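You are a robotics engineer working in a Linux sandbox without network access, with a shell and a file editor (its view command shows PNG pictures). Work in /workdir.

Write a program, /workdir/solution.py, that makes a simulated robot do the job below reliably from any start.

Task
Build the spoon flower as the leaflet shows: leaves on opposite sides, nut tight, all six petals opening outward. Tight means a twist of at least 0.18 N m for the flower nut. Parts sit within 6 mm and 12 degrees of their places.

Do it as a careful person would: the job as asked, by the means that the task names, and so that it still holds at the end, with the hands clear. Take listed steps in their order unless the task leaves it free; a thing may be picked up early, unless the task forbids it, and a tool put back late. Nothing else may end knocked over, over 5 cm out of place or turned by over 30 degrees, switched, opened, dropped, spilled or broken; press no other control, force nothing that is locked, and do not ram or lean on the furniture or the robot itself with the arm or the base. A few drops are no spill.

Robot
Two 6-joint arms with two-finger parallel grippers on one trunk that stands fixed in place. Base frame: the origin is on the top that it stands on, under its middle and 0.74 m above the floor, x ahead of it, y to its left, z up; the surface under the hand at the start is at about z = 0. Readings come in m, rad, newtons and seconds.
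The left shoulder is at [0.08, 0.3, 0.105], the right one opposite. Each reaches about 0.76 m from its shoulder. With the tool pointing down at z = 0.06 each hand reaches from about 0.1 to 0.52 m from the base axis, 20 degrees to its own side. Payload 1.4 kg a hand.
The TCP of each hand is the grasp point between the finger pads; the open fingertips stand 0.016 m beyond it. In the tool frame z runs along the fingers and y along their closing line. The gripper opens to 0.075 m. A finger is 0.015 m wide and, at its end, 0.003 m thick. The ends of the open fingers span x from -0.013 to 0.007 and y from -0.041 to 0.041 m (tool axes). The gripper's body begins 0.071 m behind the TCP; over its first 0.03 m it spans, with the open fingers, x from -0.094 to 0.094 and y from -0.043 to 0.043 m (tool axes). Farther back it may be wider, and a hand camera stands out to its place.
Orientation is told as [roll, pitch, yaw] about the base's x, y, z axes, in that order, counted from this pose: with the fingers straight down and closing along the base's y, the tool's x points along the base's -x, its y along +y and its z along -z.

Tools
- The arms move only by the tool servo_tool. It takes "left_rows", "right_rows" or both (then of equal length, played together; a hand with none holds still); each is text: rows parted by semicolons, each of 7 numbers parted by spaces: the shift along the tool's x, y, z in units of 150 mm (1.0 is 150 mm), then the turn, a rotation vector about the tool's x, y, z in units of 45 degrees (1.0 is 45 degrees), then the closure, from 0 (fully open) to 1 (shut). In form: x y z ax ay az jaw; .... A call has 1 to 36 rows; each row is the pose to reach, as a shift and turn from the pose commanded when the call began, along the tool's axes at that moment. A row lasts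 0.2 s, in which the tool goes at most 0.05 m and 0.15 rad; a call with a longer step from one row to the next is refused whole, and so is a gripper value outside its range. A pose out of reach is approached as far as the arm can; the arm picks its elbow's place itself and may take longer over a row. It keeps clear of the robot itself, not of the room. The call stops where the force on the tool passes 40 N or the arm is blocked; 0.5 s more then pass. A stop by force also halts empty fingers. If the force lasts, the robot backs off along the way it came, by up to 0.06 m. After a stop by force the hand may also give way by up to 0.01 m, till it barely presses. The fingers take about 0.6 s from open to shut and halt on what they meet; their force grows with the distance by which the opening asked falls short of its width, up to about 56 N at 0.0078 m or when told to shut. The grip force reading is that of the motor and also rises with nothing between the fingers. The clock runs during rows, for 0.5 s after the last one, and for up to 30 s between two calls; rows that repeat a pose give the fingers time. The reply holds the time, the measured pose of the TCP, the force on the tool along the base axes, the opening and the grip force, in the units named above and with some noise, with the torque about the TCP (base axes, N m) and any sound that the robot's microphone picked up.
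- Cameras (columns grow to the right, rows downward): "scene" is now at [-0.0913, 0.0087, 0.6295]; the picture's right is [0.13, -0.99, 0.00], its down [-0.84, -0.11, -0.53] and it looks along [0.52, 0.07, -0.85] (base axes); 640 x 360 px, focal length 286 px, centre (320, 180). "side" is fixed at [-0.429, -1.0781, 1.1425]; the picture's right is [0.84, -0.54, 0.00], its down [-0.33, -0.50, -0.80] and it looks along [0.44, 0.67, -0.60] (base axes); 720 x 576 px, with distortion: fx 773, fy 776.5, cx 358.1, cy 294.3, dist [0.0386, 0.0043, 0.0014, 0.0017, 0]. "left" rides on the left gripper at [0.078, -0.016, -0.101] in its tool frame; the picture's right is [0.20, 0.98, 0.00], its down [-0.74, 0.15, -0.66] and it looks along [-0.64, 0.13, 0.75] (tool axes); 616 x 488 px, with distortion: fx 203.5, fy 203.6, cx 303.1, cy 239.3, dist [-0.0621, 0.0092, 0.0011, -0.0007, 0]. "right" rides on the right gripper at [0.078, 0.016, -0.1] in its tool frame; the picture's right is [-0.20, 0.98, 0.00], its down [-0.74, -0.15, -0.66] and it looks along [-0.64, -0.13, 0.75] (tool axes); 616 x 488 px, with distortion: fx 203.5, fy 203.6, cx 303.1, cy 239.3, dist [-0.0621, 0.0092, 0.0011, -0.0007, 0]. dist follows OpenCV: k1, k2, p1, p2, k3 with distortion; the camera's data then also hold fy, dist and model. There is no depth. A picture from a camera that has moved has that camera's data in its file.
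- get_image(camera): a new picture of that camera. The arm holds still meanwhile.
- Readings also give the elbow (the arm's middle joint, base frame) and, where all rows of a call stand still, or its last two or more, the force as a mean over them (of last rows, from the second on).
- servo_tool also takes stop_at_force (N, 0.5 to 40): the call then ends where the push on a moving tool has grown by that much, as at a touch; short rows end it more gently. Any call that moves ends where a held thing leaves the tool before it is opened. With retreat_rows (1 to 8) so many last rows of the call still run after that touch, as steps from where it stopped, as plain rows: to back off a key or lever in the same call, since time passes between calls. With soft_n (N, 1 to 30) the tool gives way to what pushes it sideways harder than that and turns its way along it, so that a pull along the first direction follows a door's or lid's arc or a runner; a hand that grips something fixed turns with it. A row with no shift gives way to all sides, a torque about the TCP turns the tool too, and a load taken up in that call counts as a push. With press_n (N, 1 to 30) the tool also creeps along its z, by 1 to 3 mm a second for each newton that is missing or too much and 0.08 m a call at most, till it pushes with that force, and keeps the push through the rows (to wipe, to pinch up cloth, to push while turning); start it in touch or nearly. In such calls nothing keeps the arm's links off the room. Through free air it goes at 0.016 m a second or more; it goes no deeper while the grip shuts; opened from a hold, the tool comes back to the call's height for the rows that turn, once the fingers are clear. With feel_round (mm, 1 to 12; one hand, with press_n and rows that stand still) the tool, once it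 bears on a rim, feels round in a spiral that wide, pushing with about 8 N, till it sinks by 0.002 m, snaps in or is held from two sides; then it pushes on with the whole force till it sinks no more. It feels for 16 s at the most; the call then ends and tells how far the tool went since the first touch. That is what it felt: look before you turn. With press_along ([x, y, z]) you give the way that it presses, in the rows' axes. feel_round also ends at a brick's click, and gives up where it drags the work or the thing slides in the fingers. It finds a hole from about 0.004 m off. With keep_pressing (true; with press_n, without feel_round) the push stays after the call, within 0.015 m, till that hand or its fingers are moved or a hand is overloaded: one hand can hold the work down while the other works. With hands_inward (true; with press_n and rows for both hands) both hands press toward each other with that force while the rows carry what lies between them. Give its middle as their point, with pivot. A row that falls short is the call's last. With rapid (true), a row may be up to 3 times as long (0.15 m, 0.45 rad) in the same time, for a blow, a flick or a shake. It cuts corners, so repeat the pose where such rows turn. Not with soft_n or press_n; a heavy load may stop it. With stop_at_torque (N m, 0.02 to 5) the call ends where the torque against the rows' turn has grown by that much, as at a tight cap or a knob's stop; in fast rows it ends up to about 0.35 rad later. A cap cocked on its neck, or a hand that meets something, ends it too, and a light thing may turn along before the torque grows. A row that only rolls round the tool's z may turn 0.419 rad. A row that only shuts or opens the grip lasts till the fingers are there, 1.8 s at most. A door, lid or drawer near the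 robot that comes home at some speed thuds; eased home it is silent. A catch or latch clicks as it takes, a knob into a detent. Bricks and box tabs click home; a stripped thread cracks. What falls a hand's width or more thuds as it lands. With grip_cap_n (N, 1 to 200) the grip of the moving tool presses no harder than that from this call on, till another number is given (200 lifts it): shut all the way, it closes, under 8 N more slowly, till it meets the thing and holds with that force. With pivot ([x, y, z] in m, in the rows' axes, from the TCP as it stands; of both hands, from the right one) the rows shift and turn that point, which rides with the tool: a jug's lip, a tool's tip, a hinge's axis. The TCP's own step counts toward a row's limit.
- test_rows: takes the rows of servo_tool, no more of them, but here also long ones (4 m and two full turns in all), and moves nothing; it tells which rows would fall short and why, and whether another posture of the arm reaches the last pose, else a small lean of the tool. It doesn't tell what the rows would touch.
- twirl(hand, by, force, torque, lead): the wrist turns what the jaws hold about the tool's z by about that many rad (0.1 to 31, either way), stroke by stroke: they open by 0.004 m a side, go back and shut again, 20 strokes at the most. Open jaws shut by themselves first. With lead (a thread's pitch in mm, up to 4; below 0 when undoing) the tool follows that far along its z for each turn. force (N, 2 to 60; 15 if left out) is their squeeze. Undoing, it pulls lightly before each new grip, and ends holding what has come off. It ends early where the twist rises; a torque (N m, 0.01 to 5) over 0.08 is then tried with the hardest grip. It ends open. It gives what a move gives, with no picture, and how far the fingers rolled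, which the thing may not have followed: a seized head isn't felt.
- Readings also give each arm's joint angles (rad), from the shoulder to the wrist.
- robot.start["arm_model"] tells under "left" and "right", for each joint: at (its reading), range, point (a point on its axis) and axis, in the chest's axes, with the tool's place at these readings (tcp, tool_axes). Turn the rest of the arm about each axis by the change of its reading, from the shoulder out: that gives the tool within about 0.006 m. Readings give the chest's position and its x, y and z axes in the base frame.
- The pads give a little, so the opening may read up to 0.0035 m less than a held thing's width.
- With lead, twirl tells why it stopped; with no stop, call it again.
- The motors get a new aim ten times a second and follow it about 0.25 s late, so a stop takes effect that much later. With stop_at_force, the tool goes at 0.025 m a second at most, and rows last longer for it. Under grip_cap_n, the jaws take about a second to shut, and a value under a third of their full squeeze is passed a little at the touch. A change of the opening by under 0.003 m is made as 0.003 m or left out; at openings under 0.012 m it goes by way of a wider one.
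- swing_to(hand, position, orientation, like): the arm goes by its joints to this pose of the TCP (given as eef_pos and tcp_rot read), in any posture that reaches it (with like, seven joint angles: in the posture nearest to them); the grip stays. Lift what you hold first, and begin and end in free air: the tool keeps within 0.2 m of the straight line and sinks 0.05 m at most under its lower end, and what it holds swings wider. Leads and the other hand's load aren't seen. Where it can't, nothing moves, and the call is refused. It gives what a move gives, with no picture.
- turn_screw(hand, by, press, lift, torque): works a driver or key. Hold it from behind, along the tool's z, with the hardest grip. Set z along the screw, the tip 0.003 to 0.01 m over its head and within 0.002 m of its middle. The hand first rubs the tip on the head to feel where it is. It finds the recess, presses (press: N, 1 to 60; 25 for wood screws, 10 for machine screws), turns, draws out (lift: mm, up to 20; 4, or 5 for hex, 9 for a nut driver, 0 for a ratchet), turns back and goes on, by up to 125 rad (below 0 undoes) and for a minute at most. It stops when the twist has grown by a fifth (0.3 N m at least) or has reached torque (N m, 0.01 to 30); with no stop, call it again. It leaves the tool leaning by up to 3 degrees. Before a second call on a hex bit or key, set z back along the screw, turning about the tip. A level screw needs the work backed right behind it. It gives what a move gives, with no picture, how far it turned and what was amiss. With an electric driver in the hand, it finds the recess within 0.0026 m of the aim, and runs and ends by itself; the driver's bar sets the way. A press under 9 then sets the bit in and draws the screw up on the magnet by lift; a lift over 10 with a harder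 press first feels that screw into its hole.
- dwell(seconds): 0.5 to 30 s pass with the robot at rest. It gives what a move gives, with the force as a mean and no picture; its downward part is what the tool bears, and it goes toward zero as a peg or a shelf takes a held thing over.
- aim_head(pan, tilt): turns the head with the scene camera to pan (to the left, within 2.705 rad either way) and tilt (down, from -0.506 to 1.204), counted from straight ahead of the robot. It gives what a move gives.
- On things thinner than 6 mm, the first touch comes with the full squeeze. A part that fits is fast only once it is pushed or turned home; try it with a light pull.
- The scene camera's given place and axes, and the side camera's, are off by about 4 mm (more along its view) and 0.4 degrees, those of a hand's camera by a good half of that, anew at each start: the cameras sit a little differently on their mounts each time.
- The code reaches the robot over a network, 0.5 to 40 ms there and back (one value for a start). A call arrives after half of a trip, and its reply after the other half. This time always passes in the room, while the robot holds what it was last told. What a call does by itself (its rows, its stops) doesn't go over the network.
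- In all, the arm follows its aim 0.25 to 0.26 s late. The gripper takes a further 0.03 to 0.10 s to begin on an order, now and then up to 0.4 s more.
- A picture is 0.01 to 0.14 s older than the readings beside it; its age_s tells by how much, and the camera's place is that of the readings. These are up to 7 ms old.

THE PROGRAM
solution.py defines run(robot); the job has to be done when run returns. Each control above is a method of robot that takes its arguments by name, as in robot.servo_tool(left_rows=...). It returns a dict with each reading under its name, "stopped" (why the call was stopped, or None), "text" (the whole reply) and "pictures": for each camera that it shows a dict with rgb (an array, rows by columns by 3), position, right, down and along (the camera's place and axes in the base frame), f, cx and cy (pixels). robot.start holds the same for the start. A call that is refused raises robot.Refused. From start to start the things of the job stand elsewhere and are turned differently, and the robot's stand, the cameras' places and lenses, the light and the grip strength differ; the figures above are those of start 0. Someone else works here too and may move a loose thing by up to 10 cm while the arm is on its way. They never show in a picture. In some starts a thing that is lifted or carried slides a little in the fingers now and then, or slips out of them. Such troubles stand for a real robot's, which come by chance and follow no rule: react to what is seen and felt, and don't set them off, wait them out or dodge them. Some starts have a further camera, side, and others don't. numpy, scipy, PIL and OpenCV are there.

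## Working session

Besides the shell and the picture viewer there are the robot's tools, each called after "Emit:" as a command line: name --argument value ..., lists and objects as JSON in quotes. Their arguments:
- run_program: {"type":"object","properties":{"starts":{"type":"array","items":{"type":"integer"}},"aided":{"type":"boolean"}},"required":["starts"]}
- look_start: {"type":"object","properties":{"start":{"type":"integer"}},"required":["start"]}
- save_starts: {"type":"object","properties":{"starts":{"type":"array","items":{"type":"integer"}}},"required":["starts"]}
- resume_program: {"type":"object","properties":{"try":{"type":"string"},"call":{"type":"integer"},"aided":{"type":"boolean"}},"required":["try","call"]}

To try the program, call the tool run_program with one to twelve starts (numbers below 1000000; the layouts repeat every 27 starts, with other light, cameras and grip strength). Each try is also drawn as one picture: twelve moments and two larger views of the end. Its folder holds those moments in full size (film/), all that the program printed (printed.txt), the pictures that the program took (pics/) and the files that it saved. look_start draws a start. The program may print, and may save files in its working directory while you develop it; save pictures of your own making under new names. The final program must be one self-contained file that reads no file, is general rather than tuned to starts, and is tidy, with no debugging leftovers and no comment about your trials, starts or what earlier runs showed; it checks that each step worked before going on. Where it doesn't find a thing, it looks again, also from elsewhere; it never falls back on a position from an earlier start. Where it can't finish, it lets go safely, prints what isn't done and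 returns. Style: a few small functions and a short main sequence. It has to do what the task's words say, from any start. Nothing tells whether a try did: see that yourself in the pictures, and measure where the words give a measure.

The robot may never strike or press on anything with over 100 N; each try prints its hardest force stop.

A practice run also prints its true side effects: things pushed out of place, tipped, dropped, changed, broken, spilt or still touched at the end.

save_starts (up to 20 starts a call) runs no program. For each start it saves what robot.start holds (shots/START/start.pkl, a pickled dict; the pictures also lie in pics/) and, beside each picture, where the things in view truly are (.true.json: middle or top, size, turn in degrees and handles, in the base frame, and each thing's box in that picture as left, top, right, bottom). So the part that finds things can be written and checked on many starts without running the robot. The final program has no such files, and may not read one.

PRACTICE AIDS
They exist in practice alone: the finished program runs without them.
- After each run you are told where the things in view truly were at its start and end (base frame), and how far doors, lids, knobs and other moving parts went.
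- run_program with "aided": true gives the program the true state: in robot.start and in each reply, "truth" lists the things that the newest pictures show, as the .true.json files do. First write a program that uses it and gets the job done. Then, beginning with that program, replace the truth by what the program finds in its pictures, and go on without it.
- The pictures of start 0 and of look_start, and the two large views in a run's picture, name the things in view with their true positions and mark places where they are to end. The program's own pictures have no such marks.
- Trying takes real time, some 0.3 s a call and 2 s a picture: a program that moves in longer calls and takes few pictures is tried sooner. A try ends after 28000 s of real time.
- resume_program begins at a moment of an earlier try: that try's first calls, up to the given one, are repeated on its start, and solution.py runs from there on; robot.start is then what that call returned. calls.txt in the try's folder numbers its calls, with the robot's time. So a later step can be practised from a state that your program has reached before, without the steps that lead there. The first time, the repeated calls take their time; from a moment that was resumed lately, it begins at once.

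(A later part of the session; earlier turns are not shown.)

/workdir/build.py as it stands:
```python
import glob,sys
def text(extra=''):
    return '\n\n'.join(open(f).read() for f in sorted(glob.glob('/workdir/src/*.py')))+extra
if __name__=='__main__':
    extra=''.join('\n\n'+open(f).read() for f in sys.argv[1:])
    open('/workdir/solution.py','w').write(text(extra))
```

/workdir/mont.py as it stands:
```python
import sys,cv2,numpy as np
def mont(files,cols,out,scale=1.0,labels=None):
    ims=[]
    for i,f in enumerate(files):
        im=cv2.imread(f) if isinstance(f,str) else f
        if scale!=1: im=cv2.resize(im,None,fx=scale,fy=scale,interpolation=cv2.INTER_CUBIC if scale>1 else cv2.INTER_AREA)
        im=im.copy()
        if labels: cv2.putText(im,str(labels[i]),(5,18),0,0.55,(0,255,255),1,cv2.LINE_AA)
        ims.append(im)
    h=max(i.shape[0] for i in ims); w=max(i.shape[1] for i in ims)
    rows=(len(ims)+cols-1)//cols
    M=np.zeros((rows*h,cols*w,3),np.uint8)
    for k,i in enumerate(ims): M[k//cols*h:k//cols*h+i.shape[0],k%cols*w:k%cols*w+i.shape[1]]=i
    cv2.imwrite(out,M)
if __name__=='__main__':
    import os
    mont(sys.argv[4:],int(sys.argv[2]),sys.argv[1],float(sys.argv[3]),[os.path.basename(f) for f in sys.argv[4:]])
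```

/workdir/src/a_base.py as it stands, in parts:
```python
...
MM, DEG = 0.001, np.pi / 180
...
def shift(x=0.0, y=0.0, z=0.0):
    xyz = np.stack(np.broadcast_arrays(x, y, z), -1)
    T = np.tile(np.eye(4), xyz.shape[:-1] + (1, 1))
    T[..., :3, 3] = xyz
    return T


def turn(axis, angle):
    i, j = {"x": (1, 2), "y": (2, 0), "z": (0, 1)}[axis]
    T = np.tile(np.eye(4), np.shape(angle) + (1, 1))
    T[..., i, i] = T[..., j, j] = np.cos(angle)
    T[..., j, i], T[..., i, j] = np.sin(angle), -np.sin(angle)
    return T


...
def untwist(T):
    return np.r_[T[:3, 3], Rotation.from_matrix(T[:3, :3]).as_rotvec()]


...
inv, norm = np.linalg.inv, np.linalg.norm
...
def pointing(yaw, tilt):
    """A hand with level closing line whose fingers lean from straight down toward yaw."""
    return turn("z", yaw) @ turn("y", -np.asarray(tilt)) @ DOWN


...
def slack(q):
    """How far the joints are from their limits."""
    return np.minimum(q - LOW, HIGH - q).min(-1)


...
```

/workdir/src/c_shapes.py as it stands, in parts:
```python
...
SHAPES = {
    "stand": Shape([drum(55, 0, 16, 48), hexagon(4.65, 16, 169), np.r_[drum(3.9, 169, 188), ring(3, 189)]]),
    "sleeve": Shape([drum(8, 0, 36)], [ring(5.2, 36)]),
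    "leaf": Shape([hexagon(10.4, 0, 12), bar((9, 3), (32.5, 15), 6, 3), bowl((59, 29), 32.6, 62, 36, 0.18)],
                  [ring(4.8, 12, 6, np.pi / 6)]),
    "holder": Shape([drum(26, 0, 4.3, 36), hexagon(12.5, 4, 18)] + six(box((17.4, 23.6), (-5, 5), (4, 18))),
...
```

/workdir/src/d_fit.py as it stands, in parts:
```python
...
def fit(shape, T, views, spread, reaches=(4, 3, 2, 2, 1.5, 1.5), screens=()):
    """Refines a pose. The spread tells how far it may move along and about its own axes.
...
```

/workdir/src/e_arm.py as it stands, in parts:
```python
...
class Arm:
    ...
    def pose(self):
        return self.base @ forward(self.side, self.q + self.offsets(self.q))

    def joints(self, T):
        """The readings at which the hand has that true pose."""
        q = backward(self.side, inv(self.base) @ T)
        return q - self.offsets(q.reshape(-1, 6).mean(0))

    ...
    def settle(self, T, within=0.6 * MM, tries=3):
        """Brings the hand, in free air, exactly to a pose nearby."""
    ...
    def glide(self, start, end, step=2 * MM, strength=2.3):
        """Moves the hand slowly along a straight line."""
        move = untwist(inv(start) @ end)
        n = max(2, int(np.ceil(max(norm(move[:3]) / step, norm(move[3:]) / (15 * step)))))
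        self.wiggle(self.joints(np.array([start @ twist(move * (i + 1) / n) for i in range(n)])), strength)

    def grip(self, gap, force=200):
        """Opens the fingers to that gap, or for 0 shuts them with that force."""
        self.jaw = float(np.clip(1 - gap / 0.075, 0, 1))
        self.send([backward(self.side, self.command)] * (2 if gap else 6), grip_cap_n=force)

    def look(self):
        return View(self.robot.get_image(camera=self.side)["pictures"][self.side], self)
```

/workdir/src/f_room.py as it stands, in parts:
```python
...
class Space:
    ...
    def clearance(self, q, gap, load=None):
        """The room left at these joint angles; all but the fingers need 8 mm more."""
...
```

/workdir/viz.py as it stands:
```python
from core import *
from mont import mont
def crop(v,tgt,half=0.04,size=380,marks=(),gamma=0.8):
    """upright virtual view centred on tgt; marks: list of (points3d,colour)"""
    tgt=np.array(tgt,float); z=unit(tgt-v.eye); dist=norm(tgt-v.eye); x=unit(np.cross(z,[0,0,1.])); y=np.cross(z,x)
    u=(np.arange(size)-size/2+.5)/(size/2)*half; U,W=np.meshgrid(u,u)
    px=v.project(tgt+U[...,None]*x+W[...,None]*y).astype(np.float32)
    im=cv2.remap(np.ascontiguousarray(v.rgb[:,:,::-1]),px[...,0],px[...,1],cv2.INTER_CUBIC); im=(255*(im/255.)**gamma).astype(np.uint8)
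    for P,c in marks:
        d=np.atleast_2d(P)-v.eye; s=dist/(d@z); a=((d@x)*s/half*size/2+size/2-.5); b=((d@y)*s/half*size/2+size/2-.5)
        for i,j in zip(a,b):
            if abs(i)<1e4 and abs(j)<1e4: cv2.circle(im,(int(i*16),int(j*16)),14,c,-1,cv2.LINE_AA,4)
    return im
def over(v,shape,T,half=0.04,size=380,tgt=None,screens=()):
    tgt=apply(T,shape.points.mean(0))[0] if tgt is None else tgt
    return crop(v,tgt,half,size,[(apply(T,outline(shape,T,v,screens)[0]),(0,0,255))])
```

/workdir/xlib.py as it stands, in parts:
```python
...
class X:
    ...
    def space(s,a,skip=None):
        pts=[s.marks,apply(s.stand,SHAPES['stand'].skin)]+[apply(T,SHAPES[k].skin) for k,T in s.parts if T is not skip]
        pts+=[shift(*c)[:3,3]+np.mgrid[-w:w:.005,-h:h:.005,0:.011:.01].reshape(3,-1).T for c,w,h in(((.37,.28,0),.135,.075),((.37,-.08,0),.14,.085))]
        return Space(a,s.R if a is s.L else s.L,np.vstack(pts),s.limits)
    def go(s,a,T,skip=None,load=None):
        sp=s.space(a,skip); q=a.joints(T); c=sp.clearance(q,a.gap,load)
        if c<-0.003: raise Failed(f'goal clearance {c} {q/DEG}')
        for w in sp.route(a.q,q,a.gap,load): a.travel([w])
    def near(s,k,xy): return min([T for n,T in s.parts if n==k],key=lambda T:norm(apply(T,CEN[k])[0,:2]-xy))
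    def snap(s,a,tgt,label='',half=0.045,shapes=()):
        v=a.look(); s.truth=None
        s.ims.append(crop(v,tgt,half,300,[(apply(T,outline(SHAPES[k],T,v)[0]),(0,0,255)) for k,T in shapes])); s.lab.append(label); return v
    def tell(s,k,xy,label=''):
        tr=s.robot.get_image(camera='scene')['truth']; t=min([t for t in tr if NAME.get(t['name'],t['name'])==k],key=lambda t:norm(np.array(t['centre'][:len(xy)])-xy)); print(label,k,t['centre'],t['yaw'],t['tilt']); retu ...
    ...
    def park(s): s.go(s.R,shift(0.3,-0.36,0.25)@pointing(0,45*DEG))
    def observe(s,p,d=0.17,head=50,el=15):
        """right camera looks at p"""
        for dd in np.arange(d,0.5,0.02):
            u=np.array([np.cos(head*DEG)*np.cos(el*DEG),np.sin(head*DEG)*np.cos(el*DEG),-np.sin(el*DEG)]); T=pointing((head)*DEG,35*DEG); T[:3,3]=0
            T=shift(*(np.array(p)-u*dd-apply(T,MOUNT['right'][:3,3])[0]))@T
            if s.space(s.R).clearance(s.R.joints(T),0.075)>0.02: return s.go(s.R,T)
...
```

View /workdir/v/c.png

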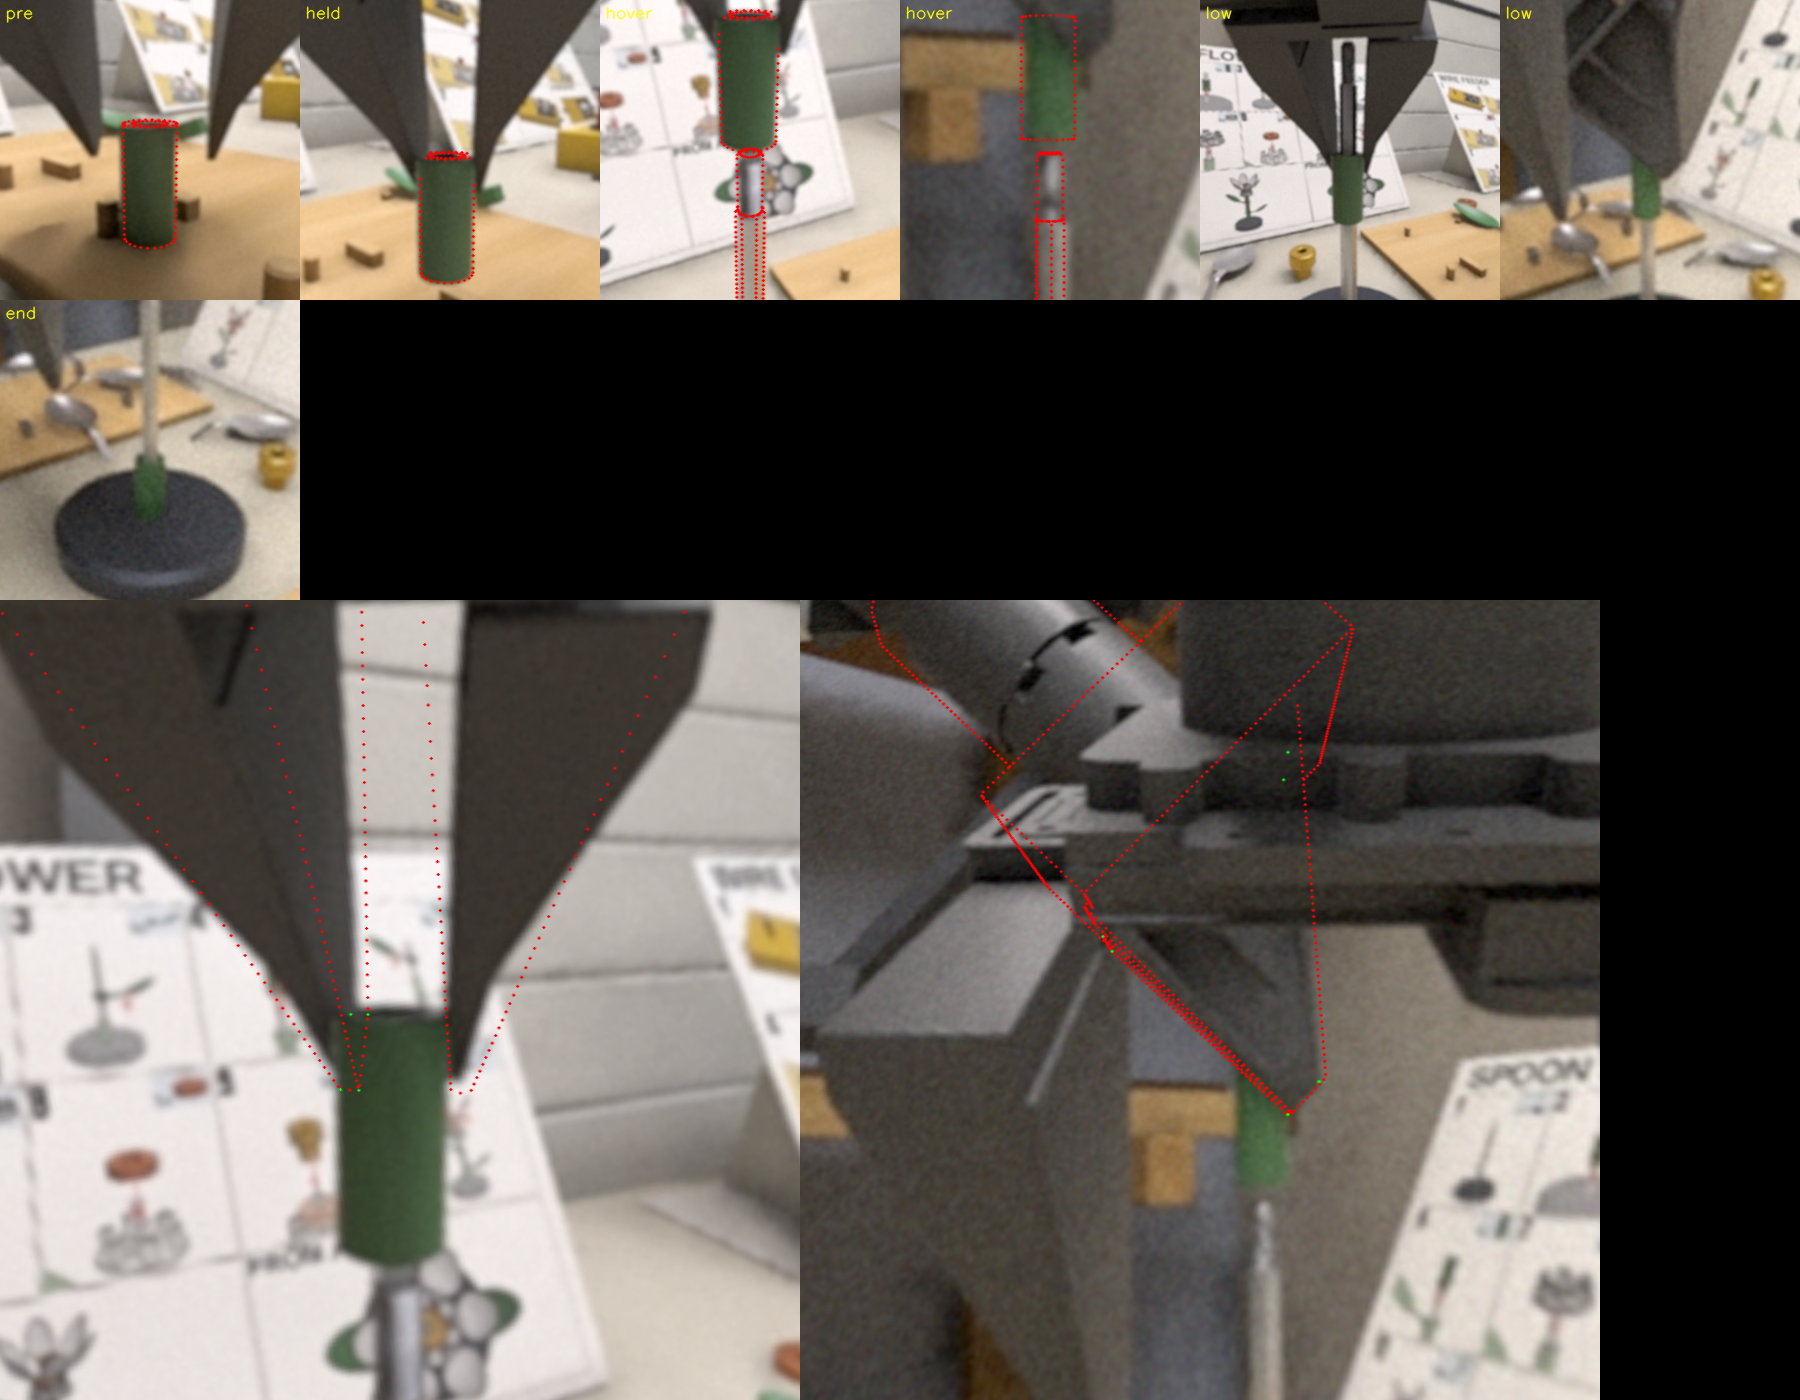

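```bash
cd /workdir
sed -i 's/drum(55, 0, 16, 48), hexagon(4.65, 16, 169)/drum(55, 0, 20, 48), hexagon(4.65, 20, 169)/' src/c_shapes.py
cat >> xlib.py <<'E'
def pick(x,L,k,S,g,width,force=30,up=0.04):
    G=S@g; U=shift(z=up)@G
    L.grip(width); x.go(L,U); L.settle(U); L.glide(U,G); x.snap(L,G[:3,3],'pre',shapes=[(k,S)])
    L.grip(0,force); print(k,'gap',L.gap,L.reply['left_finger_force'],'miss',(inv(G)@L.pose)[:3,3]/MM); H=inv(L.pose)@S
    L.glide(G,shift(z=0.05)@G,0.01); x.parts=[p for p in x.parts if p[1] is not S]
    v=L.look(); T,sc=fit(SHAPES[k],L.pose@H,[v],[1.5*MM]*3+[3*DEG]*3,(6,4,3,2,2,1.5)); print('  in hand',untwist(H@inv(inv(L.pose)@T))/([MM]*3+[DEG]*3),sc)
    x.snap(L,L.pose[:3,3],'held',shapes=[(k,T)])
    return inv(L.pose)@T
def hover(x,L,k,H,P,obs=True):
    A=P@inv(H); x.go(L,shift(z=0.03)@A); L.glide(shift(z=0.03)@A,A); L.settle(A)
    if obs: x.observe(P[:3,3],0.2,55,5)
    for a in (L,x.R): x.snap(a,P[:3,3],'hover',shapes=[(k,L.pose@H),('stand',x.stand)])
    return A
def lower(x,L,A,steps,stop=0.004):
    B0=A
    for dz in steps:
        B=shift(z=-dz)@A; L.glide(B0,B,0.0015); B0=B; print('  ',dz,(L.pose-B)[:3,3]/MM,L.reply['left_contact_force'])
        if (L.pose-B)[2,3]>stop: break
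    return B
E
cat > x1.py <<'E'
def main(x,L,R):
    x.park()
    S=x.near('leaf',(0.197,0.145))
    H=pick(x,L,'leaf',S,shift(z=0.010)@pointing(180*DEG,52*DEG)@shift(z=-0.004),0.032)
    A=hover(x,L,'leaf',H,shift(0.36,0.095,0.194)@turn('z',90*DEG-0*DEG)@turn('z',60*DEG))
    B=lower(x,L,A,(0.01,0.02,0.027,0.034,0.045))
    for a in (L,R): x.snap(a,L.pose[:3,3],'low',0.08)
    L.grip(0.04); x.robot.dwell(seconds=1); x.tell('leaf',(0.36,0.095))
    L.glide(B,B@shift(z=-0.06),0.01); x.snap(R,[0.36,0.095,0.12],'end',0.1)
E
python3 build.py xlib.py x1.py; tail -5 runs/013_start25/calls.txt
```

```text
34 71.3 s servo_tool
35 72.8 s dwell
36 72.9 s get_image
37 75.8 s servo_tool
38 75.8 s get_image
```

Emit:
resume_program --try "013_start25" --call 38 --aided true

```text
start 25: the program crashed; ended at 81 s after 4 calls; force stops 0; side effects: none; picture: runs/014_start25/film.png
truly, at the start (base frame, m): stem sleeve middle [0.086, 0.112, 0.018], turned 22.0 degrees; stem sleeve middle [0.141, 0.072, 0.018], turned -142.0 degrees; stem sleeve middle [0.304, -0.023, 0.028], turned 31.0 degrees; spoon leaf middle [0.197, 0.145, 0.012], turned 96.0 degrees; spoon leaf middle [0.434, -0.151, 0.022], turned 9.0 degrees; petal holder middle [0.315, -0.252, 0.009], turned -32.0 degrees; centre disc middle [0.519, -0.215, 0.004], turned -156.0 degrees; spoon petal middle [0.496, 0.159, 0.003], turned -26.0 degrees; spoon petal middle [0.246, 0.361, 0.007], turned 100.0 degrees; spoon petal middle [0.519, 0.287, 0.004], turned 118.0 degrees; spoon petal middle [0.389, 0.23, 0.011], turned 91.0 degrees; spoon petal middle [0.431, 0.383, 0.003], turned 166.0 degrees; spoon petal middle [0.452, 0.284, 0.013], turned -15.0 degrees; flower nut middle [0.462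, 0.095, 0.013], turned -166.0 degrees; spool nut middle [0.38, -0.4, 0.098], turned -90.0 degrees; petal board middle [0.37, 0.28, 0.012], turned -90.0 degrees
truly, at the end (base frame, m): stem sleeve middle [0.086, 0.112, 0.018], turned 22.0 degrees; stem sleeve middle [0.141, 0.072, 0.018], turned -142.0 degrees; stem sleeve middle [0.36, 0.096, 0.038], turned 58.0 degrees; spoon leaf middle [0.197, 0.145, 0.012], turned 96.0 degrees; spoon leaf middle [0.434, -0.151, 0.022], turned 9.0 degrees; petal holder middle [0.315, -0.252, 0.009], turned -32.0 degrees; centre disc middle [0.519, -0.215, 0.004], turned -156.0 degrees; spoon petal middle [0.496, 0.159, 0.003], turned -26.0 degrees; spoon petal middle [0.246, 0.361, 0.007], turned 100.0 degrees; spoon petal middle [0.519, 0.287, 0.004], turned 118.0 degrees; spoon petal middle [0.389, 0.23, 0.011], turned 91.0 degrees; spoon petal middle [0.431, 0.383, 0.003], turned 166.0 degrees; spoon petal middle [0.452, 0.284, 0.013], turned -15.0 degrees; flower nut middle [0.462, 0.095, 0.013], turned -166.0 degrees; flower stand middle [0.36, 0.095, 0.095], turned -90.0 degrees; spool nut middle [0.38, -0.4, 0.098], turned -90.0 degrees
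Traceback (most recent call last):
  File "solution.py", line 715, in run
    try: main(x,x.L,x.R)
         ~~~~^^^^^^^^^^^
  File "solution.py", line 741, in main
    H=pick(x,L,'leaf',S,shift(z=0.010)@pointing(180*DEG,52*DEG)@shift(z=-0.004),0.032)
  File "solution.py", line 719, in pick
    L.grip(width); x.go(L,U); L.settle(U); L.glide(U,G); x.snap(L,G[:3,3],'pre',shapes=[(k,S)])
                   ~~~~^^^^^
  File "solution.py", line 693, in go
    if c<-0.003: raise Failed(f'goal clearance {c} {q/DEG}')
                 ^^^^^^^^^^^^^^^^^^^^^^^^^^^^^^^^^^^^^^^^^^^
<run_path>.Failed: goal clearance -0.028252433767645566 [-20.48 -40.49 171.13  -5.7   60.16  33.49]
```

View /workdir/v/a.png

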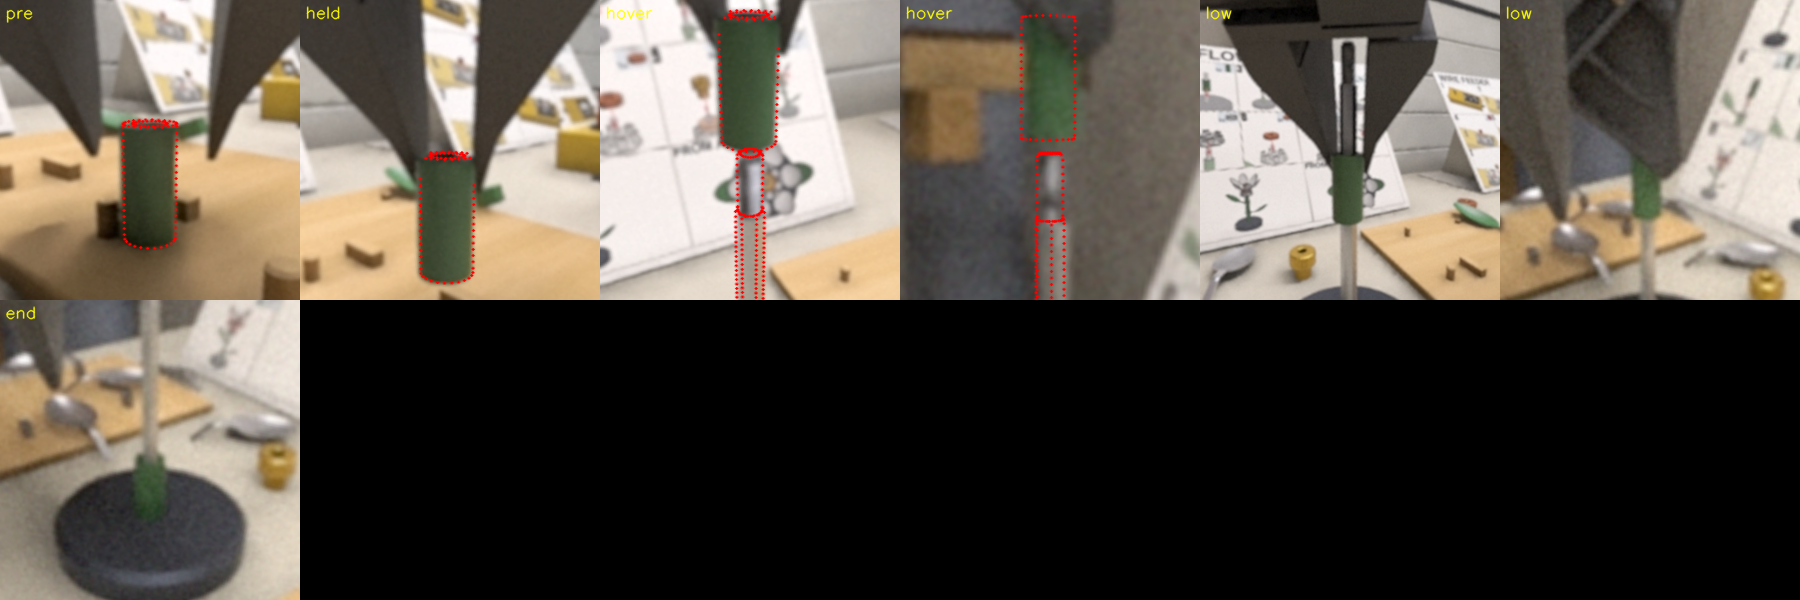

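```bash
cd /workdir && cat > x1.py <<'E'
def main(x,L,R):
    x.park()
    S=x.near('leaf',(0.434,-0.151))
    H=pick(x,L,'leaf',S,shift(z=0.007)@pointing(-30*DEG,58*DEG)@shift(z=-0.010),0.032)
    A=hover(x,L,'leaf',H,shift(0.36,0.095,0.194)@turn('z',-30*DEG))
    B=lower(x,L,A,(0.01,0.02,0.027,0.034,0.045))
    for a in (L,R): x.snap(a,L.pose[:3,3],'low',0.08)
    L.grip(0.04); x.robot.dwell(seconds=1); x.tell('leaf',(0.36,0.095))
    L.glide(B,B@shift(z=-0.06),0.01); x.snap(R,[0.36,0.095,0.12],'end',0.1)
E
python3 build.py xlib.py x1.py
```

```text
(no output)
```

Emit:
resume_program --try "013_start25" --call 38 --aided true

```text
start 25: the program ran to its end; ended at 144 s after 35 calls; force stops 0; side effects: none; picture: runs/015_start25/film.png
truly, at the start (base frame, m): stem sleeve middle [0.086, 0.112, 0.018], turned 22.0 degrees; stem sleeve middle [0.141, 0.072, 0.018], turned -142.0 degrees; stem sleeve middle [0.304, -0.023, 0.028], turned 31.0 degrees; spoon leaf middle [0.197, 0.145, 0.012], turned 96.0 degrees; spoon leaf middle [0.434, -0.151, 0.022], turned 9.0 degrees; petal holder middle [0.315, -0.252, 0.009], turned -32.0 degrees; centre disc middle [0.519, -0.215, 0.004], turned -156.0 degrees; spoon petal middle [0.496, 0.159, 0.003], turned -26.0 degrees; spoon petal middle [0.246, 0.361, 0.007], turned 100.0 degrees; spoon petal middle [0.519, 0.287, 0.004], turned 118.0 degrees; spoon petal middle [0.389, 0.23, 0.011], turned 91.0 degrees; spoon petal middle [0.431, 0.383, 0.003], turned 166.0 degrees; spoon petal middle [0.452, 0.284, 0.013], turned -15.0 degrees; flower nut middle [0.462, 0.095, 0.013], turned -166.0 degrees; spool nut middle [0.38, -0.4, 0.098], turned -90.0 degrees; petal board middle [0.37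, 0.28, 0.012], turned -90.0 degrees
truly, at the end (base frame, m): stem sleeve middle [0.086, 0.112, 0.018], turned 22.0 degrees; stem sleeve middle [0.141, 0.072, 0.018], turned -142.0 degrees; stem sleeve middle [0.359, 0.095, 0.038], turned 59.0 degrees; spoon leaf middle [0.197, 0.145, 0.012], turned 96.0 degrees; spoon leaf middle [0.394, 0.075, 0.077], turned -30.0 degrees; petal holder middle [0.315, -0.252, 0.009], turned -32.0 degrees; centre disc middle [0.519, -0.215, 0.004], turned -156.0 degrees; spoon petal middle [0.496, 0.159, 0.003], turned -26.0 degrees; spoon petal middle [0.246, 0.361, 0.007], turned 100.0 degrees; spoon petal middle [0.519, 0.287, 0.004], turned 118.0 degrees; spoon petal middle [0.389, 0.23, 0.011], turned 91.0 degrees; spoon petal middle [0.431, 0.383, 0.003], turned 166.0 degrees; spoon petal middle [0.452, 0.284, 0.013], turned -15.0 degrees; flower nut middle [0.462, 0.095, 0.013], turned -166.0 degrees; stem parts board middle [0.363, -0.072, 0.011], turned -92.0 degrees; flower stand middle [0.36, 0.095, 0.095], turned -90.0 degrees
leaf gap 0.0172 27.7 miss [-5.21 -2.34 -5.29]
  in hand [ 0.58  1.13 -1.55 -0.66 -0.69 -1.12] 0.5806860526812416
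   0.01 [-0.5   0.25  0.04] [1.5, -0.4, 1.3]
   0.02 [-0.54 -0.09  0.12] [2.2, 0.4, 0.8]
   0.027 [-0.68 -0.28  0.21] [0.8, 0.2, 0.6]
   0.034 [-0.22  0.52  0.5 ] [2.6, -0.8, 0.8]
   0.045 [-0.47  0.06  0.54] [2.4, -0.2, 0.4]
 leaf [0.394, 0.075, 0.077] -30.0 3
```

View /workdir/v/a.png

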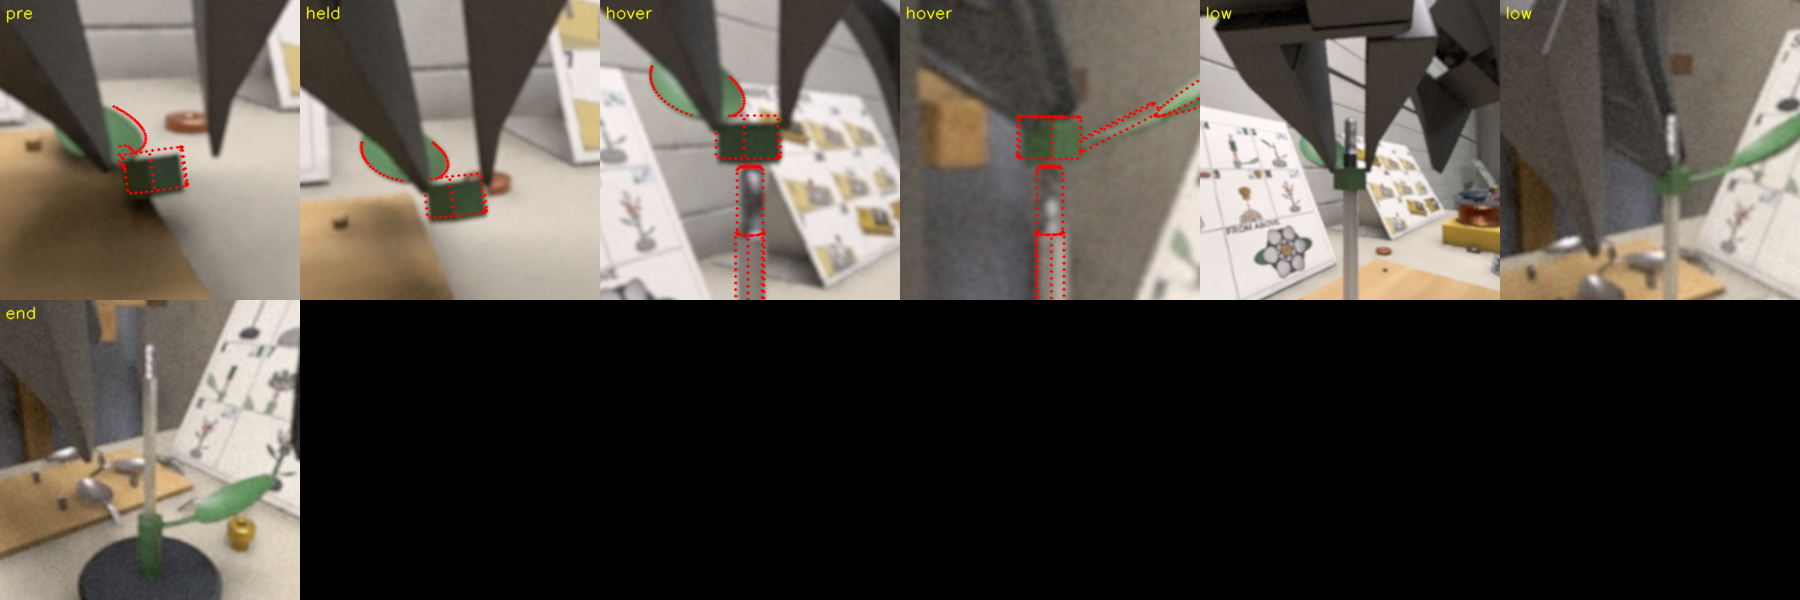

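```bash
cd /workdir
cat > src/h_grasp.py <<'E'
# ---------------------------------------------------------------- choosing a grasp

PAD = shift(2 * MM, 0, 11.5 * MM)    # the spot on the finger pads that meets a part
WIDTH = {"sleeve": 16, "leaf": 18, "holder": 47.2, "disc": 30, "nut": 25, "petal": 37}
BOWL = np.array([21.3, 0, 50.1]) * MM  # where a petal is widest


def grasps(kind):
    """Poses of the hand in the part's frame."""
    around = np.arange(0, 360, 10)
    spots, yaws, tilts = {
        "sleeve": ([(0, 0, 18), (0, 0, 24)], around, np.arange(0, 91, 7.5)),
        "leaf": ([(0, 0, 6), (0, 0, 8.5)], (-150, -30, 30, 150), np.arange(-20, 66, 5)),
        "holder": ([(0, 0, 12.5)], np.arange(30, 360, 60), np.arange(-10, 46, 5)),
        "disc": ([(0, 0, 6.5), (0, 0, 8)], around, np.arange(0, 41, 5)),
        "nut": ([(0, 0, 19)], around, np.arange(0, 41, 5)),
        "petal": ([BOWL / MM], (0, 180), np.arange(-180, 180, 4)),
    }[kind]
    return np.array([shift(*np.array(spot) * MM) @ pointing(yaw * DEG, tilt * DEG) @ inv(PAD)
                     for spot in spots for yaw in yaws for tilt in tilts])


def room_at(space, poses, gap, load=None):
    """The clearance at these hand poses; out of easy reach it is negative."""
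    q = space.arm.joints(poses)
    room, near = np.full(poses.shape[:-2], -1.0), slack(q) > 4 * DEG
    if near.any():
        room[near] = space.clearance(q[near], gap, load)
    return room
E
cat >> xlib.py <<'E'
def auto(x,L,k,xy,yaws,prefer,depths,force=30,zs=0.194):
    S=x.near(k,xy); g=grasps(k); w=WIDTH[k]*MM+0.013; sp=x.space(L,S)
    r=np.minimum(room_at(sp,S@g,w),room_at(sp,shift(z=0.04)@S@g,w)); g=g[r>0.0005]; r=r[r>0.0005]
    P=shift(0.36,0.095,zs)@turn('z',np.array(yaws)*DEG); A=P[:,None]@g; sl=slack(L.joints(A)); up=slack(L.joints(shift(z=0.015)@A))
    tilt=np.arccos(-g[:,2,2])/DEG; q=L.joints(A)
    sc=np.minimum(np.minimum(sl,up)/DEG,8)+np.minimum(r/MM,3)-abs(tilt-prefer)*0.1-abs(q[...,4])/DEG*0.02-g[:,2,3]/MM*0.3
    i,j=np.unravel_index(sc.argmax(),sc.shape); print(k,len(g),'tilt',tilt[j],'room',r[j],'slack',sl[i,j]/DEG,'yaw',yaws[i])
    H=pick(x,L,k,S,g[j],w,force)
    A=P[i]@inv(H); x.go(L,shift(z=0.012)@A); L.settle(A); x.snap(L,P[i][:3,3],'hover',shapes=[(k,L.pose@H),('stand',x.stand)])
    B=lower(x,L,A,depths); x.snap(L,L.pose[:3,3],'low',0.06)
    return B,H
def release(x,L,k,B):
    L.grip(WIDTH[k]*MM+0.013); x.robot.dwell(seconds=0.5); x.tell(k,(0.36,0.095,0.15)); L.glide(B,B@shift(z=-0.045),0.01)
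E
cat > x1.py <<'E'
def main(x,L,R):
    x.parts=[p for p in x.parts if p[1] is not x.near('leaf',(0.434,-0.151)) and p[1] is not x.near('sleeve',(0.304,-0.023))]
    x.park(); A=np.arange(0,360,10); x.limits[1,1]=0.52
    B,H=auto(x,L,'sleeve',(0.141,0.072),A,35,(0.01,0.03,0.07)); release(x,L,'sleeve',B)
    B,H=auto(x,L,'leaf',(0.197,0.145),[150],25,(0.01,0.02,0.03,0.07)); release(x,L,'leaf',B)
    B,H=auto(x,L,'sleeve',(0.086,0.112),A,35,(0.01,0.03,0.07)); release(x,L,'sleeve',B)
E
python3 build.py xlib.py x1.py; tail -1 runs/015_start25/calls.txt
```

```text
73 144.4 s get_image
```

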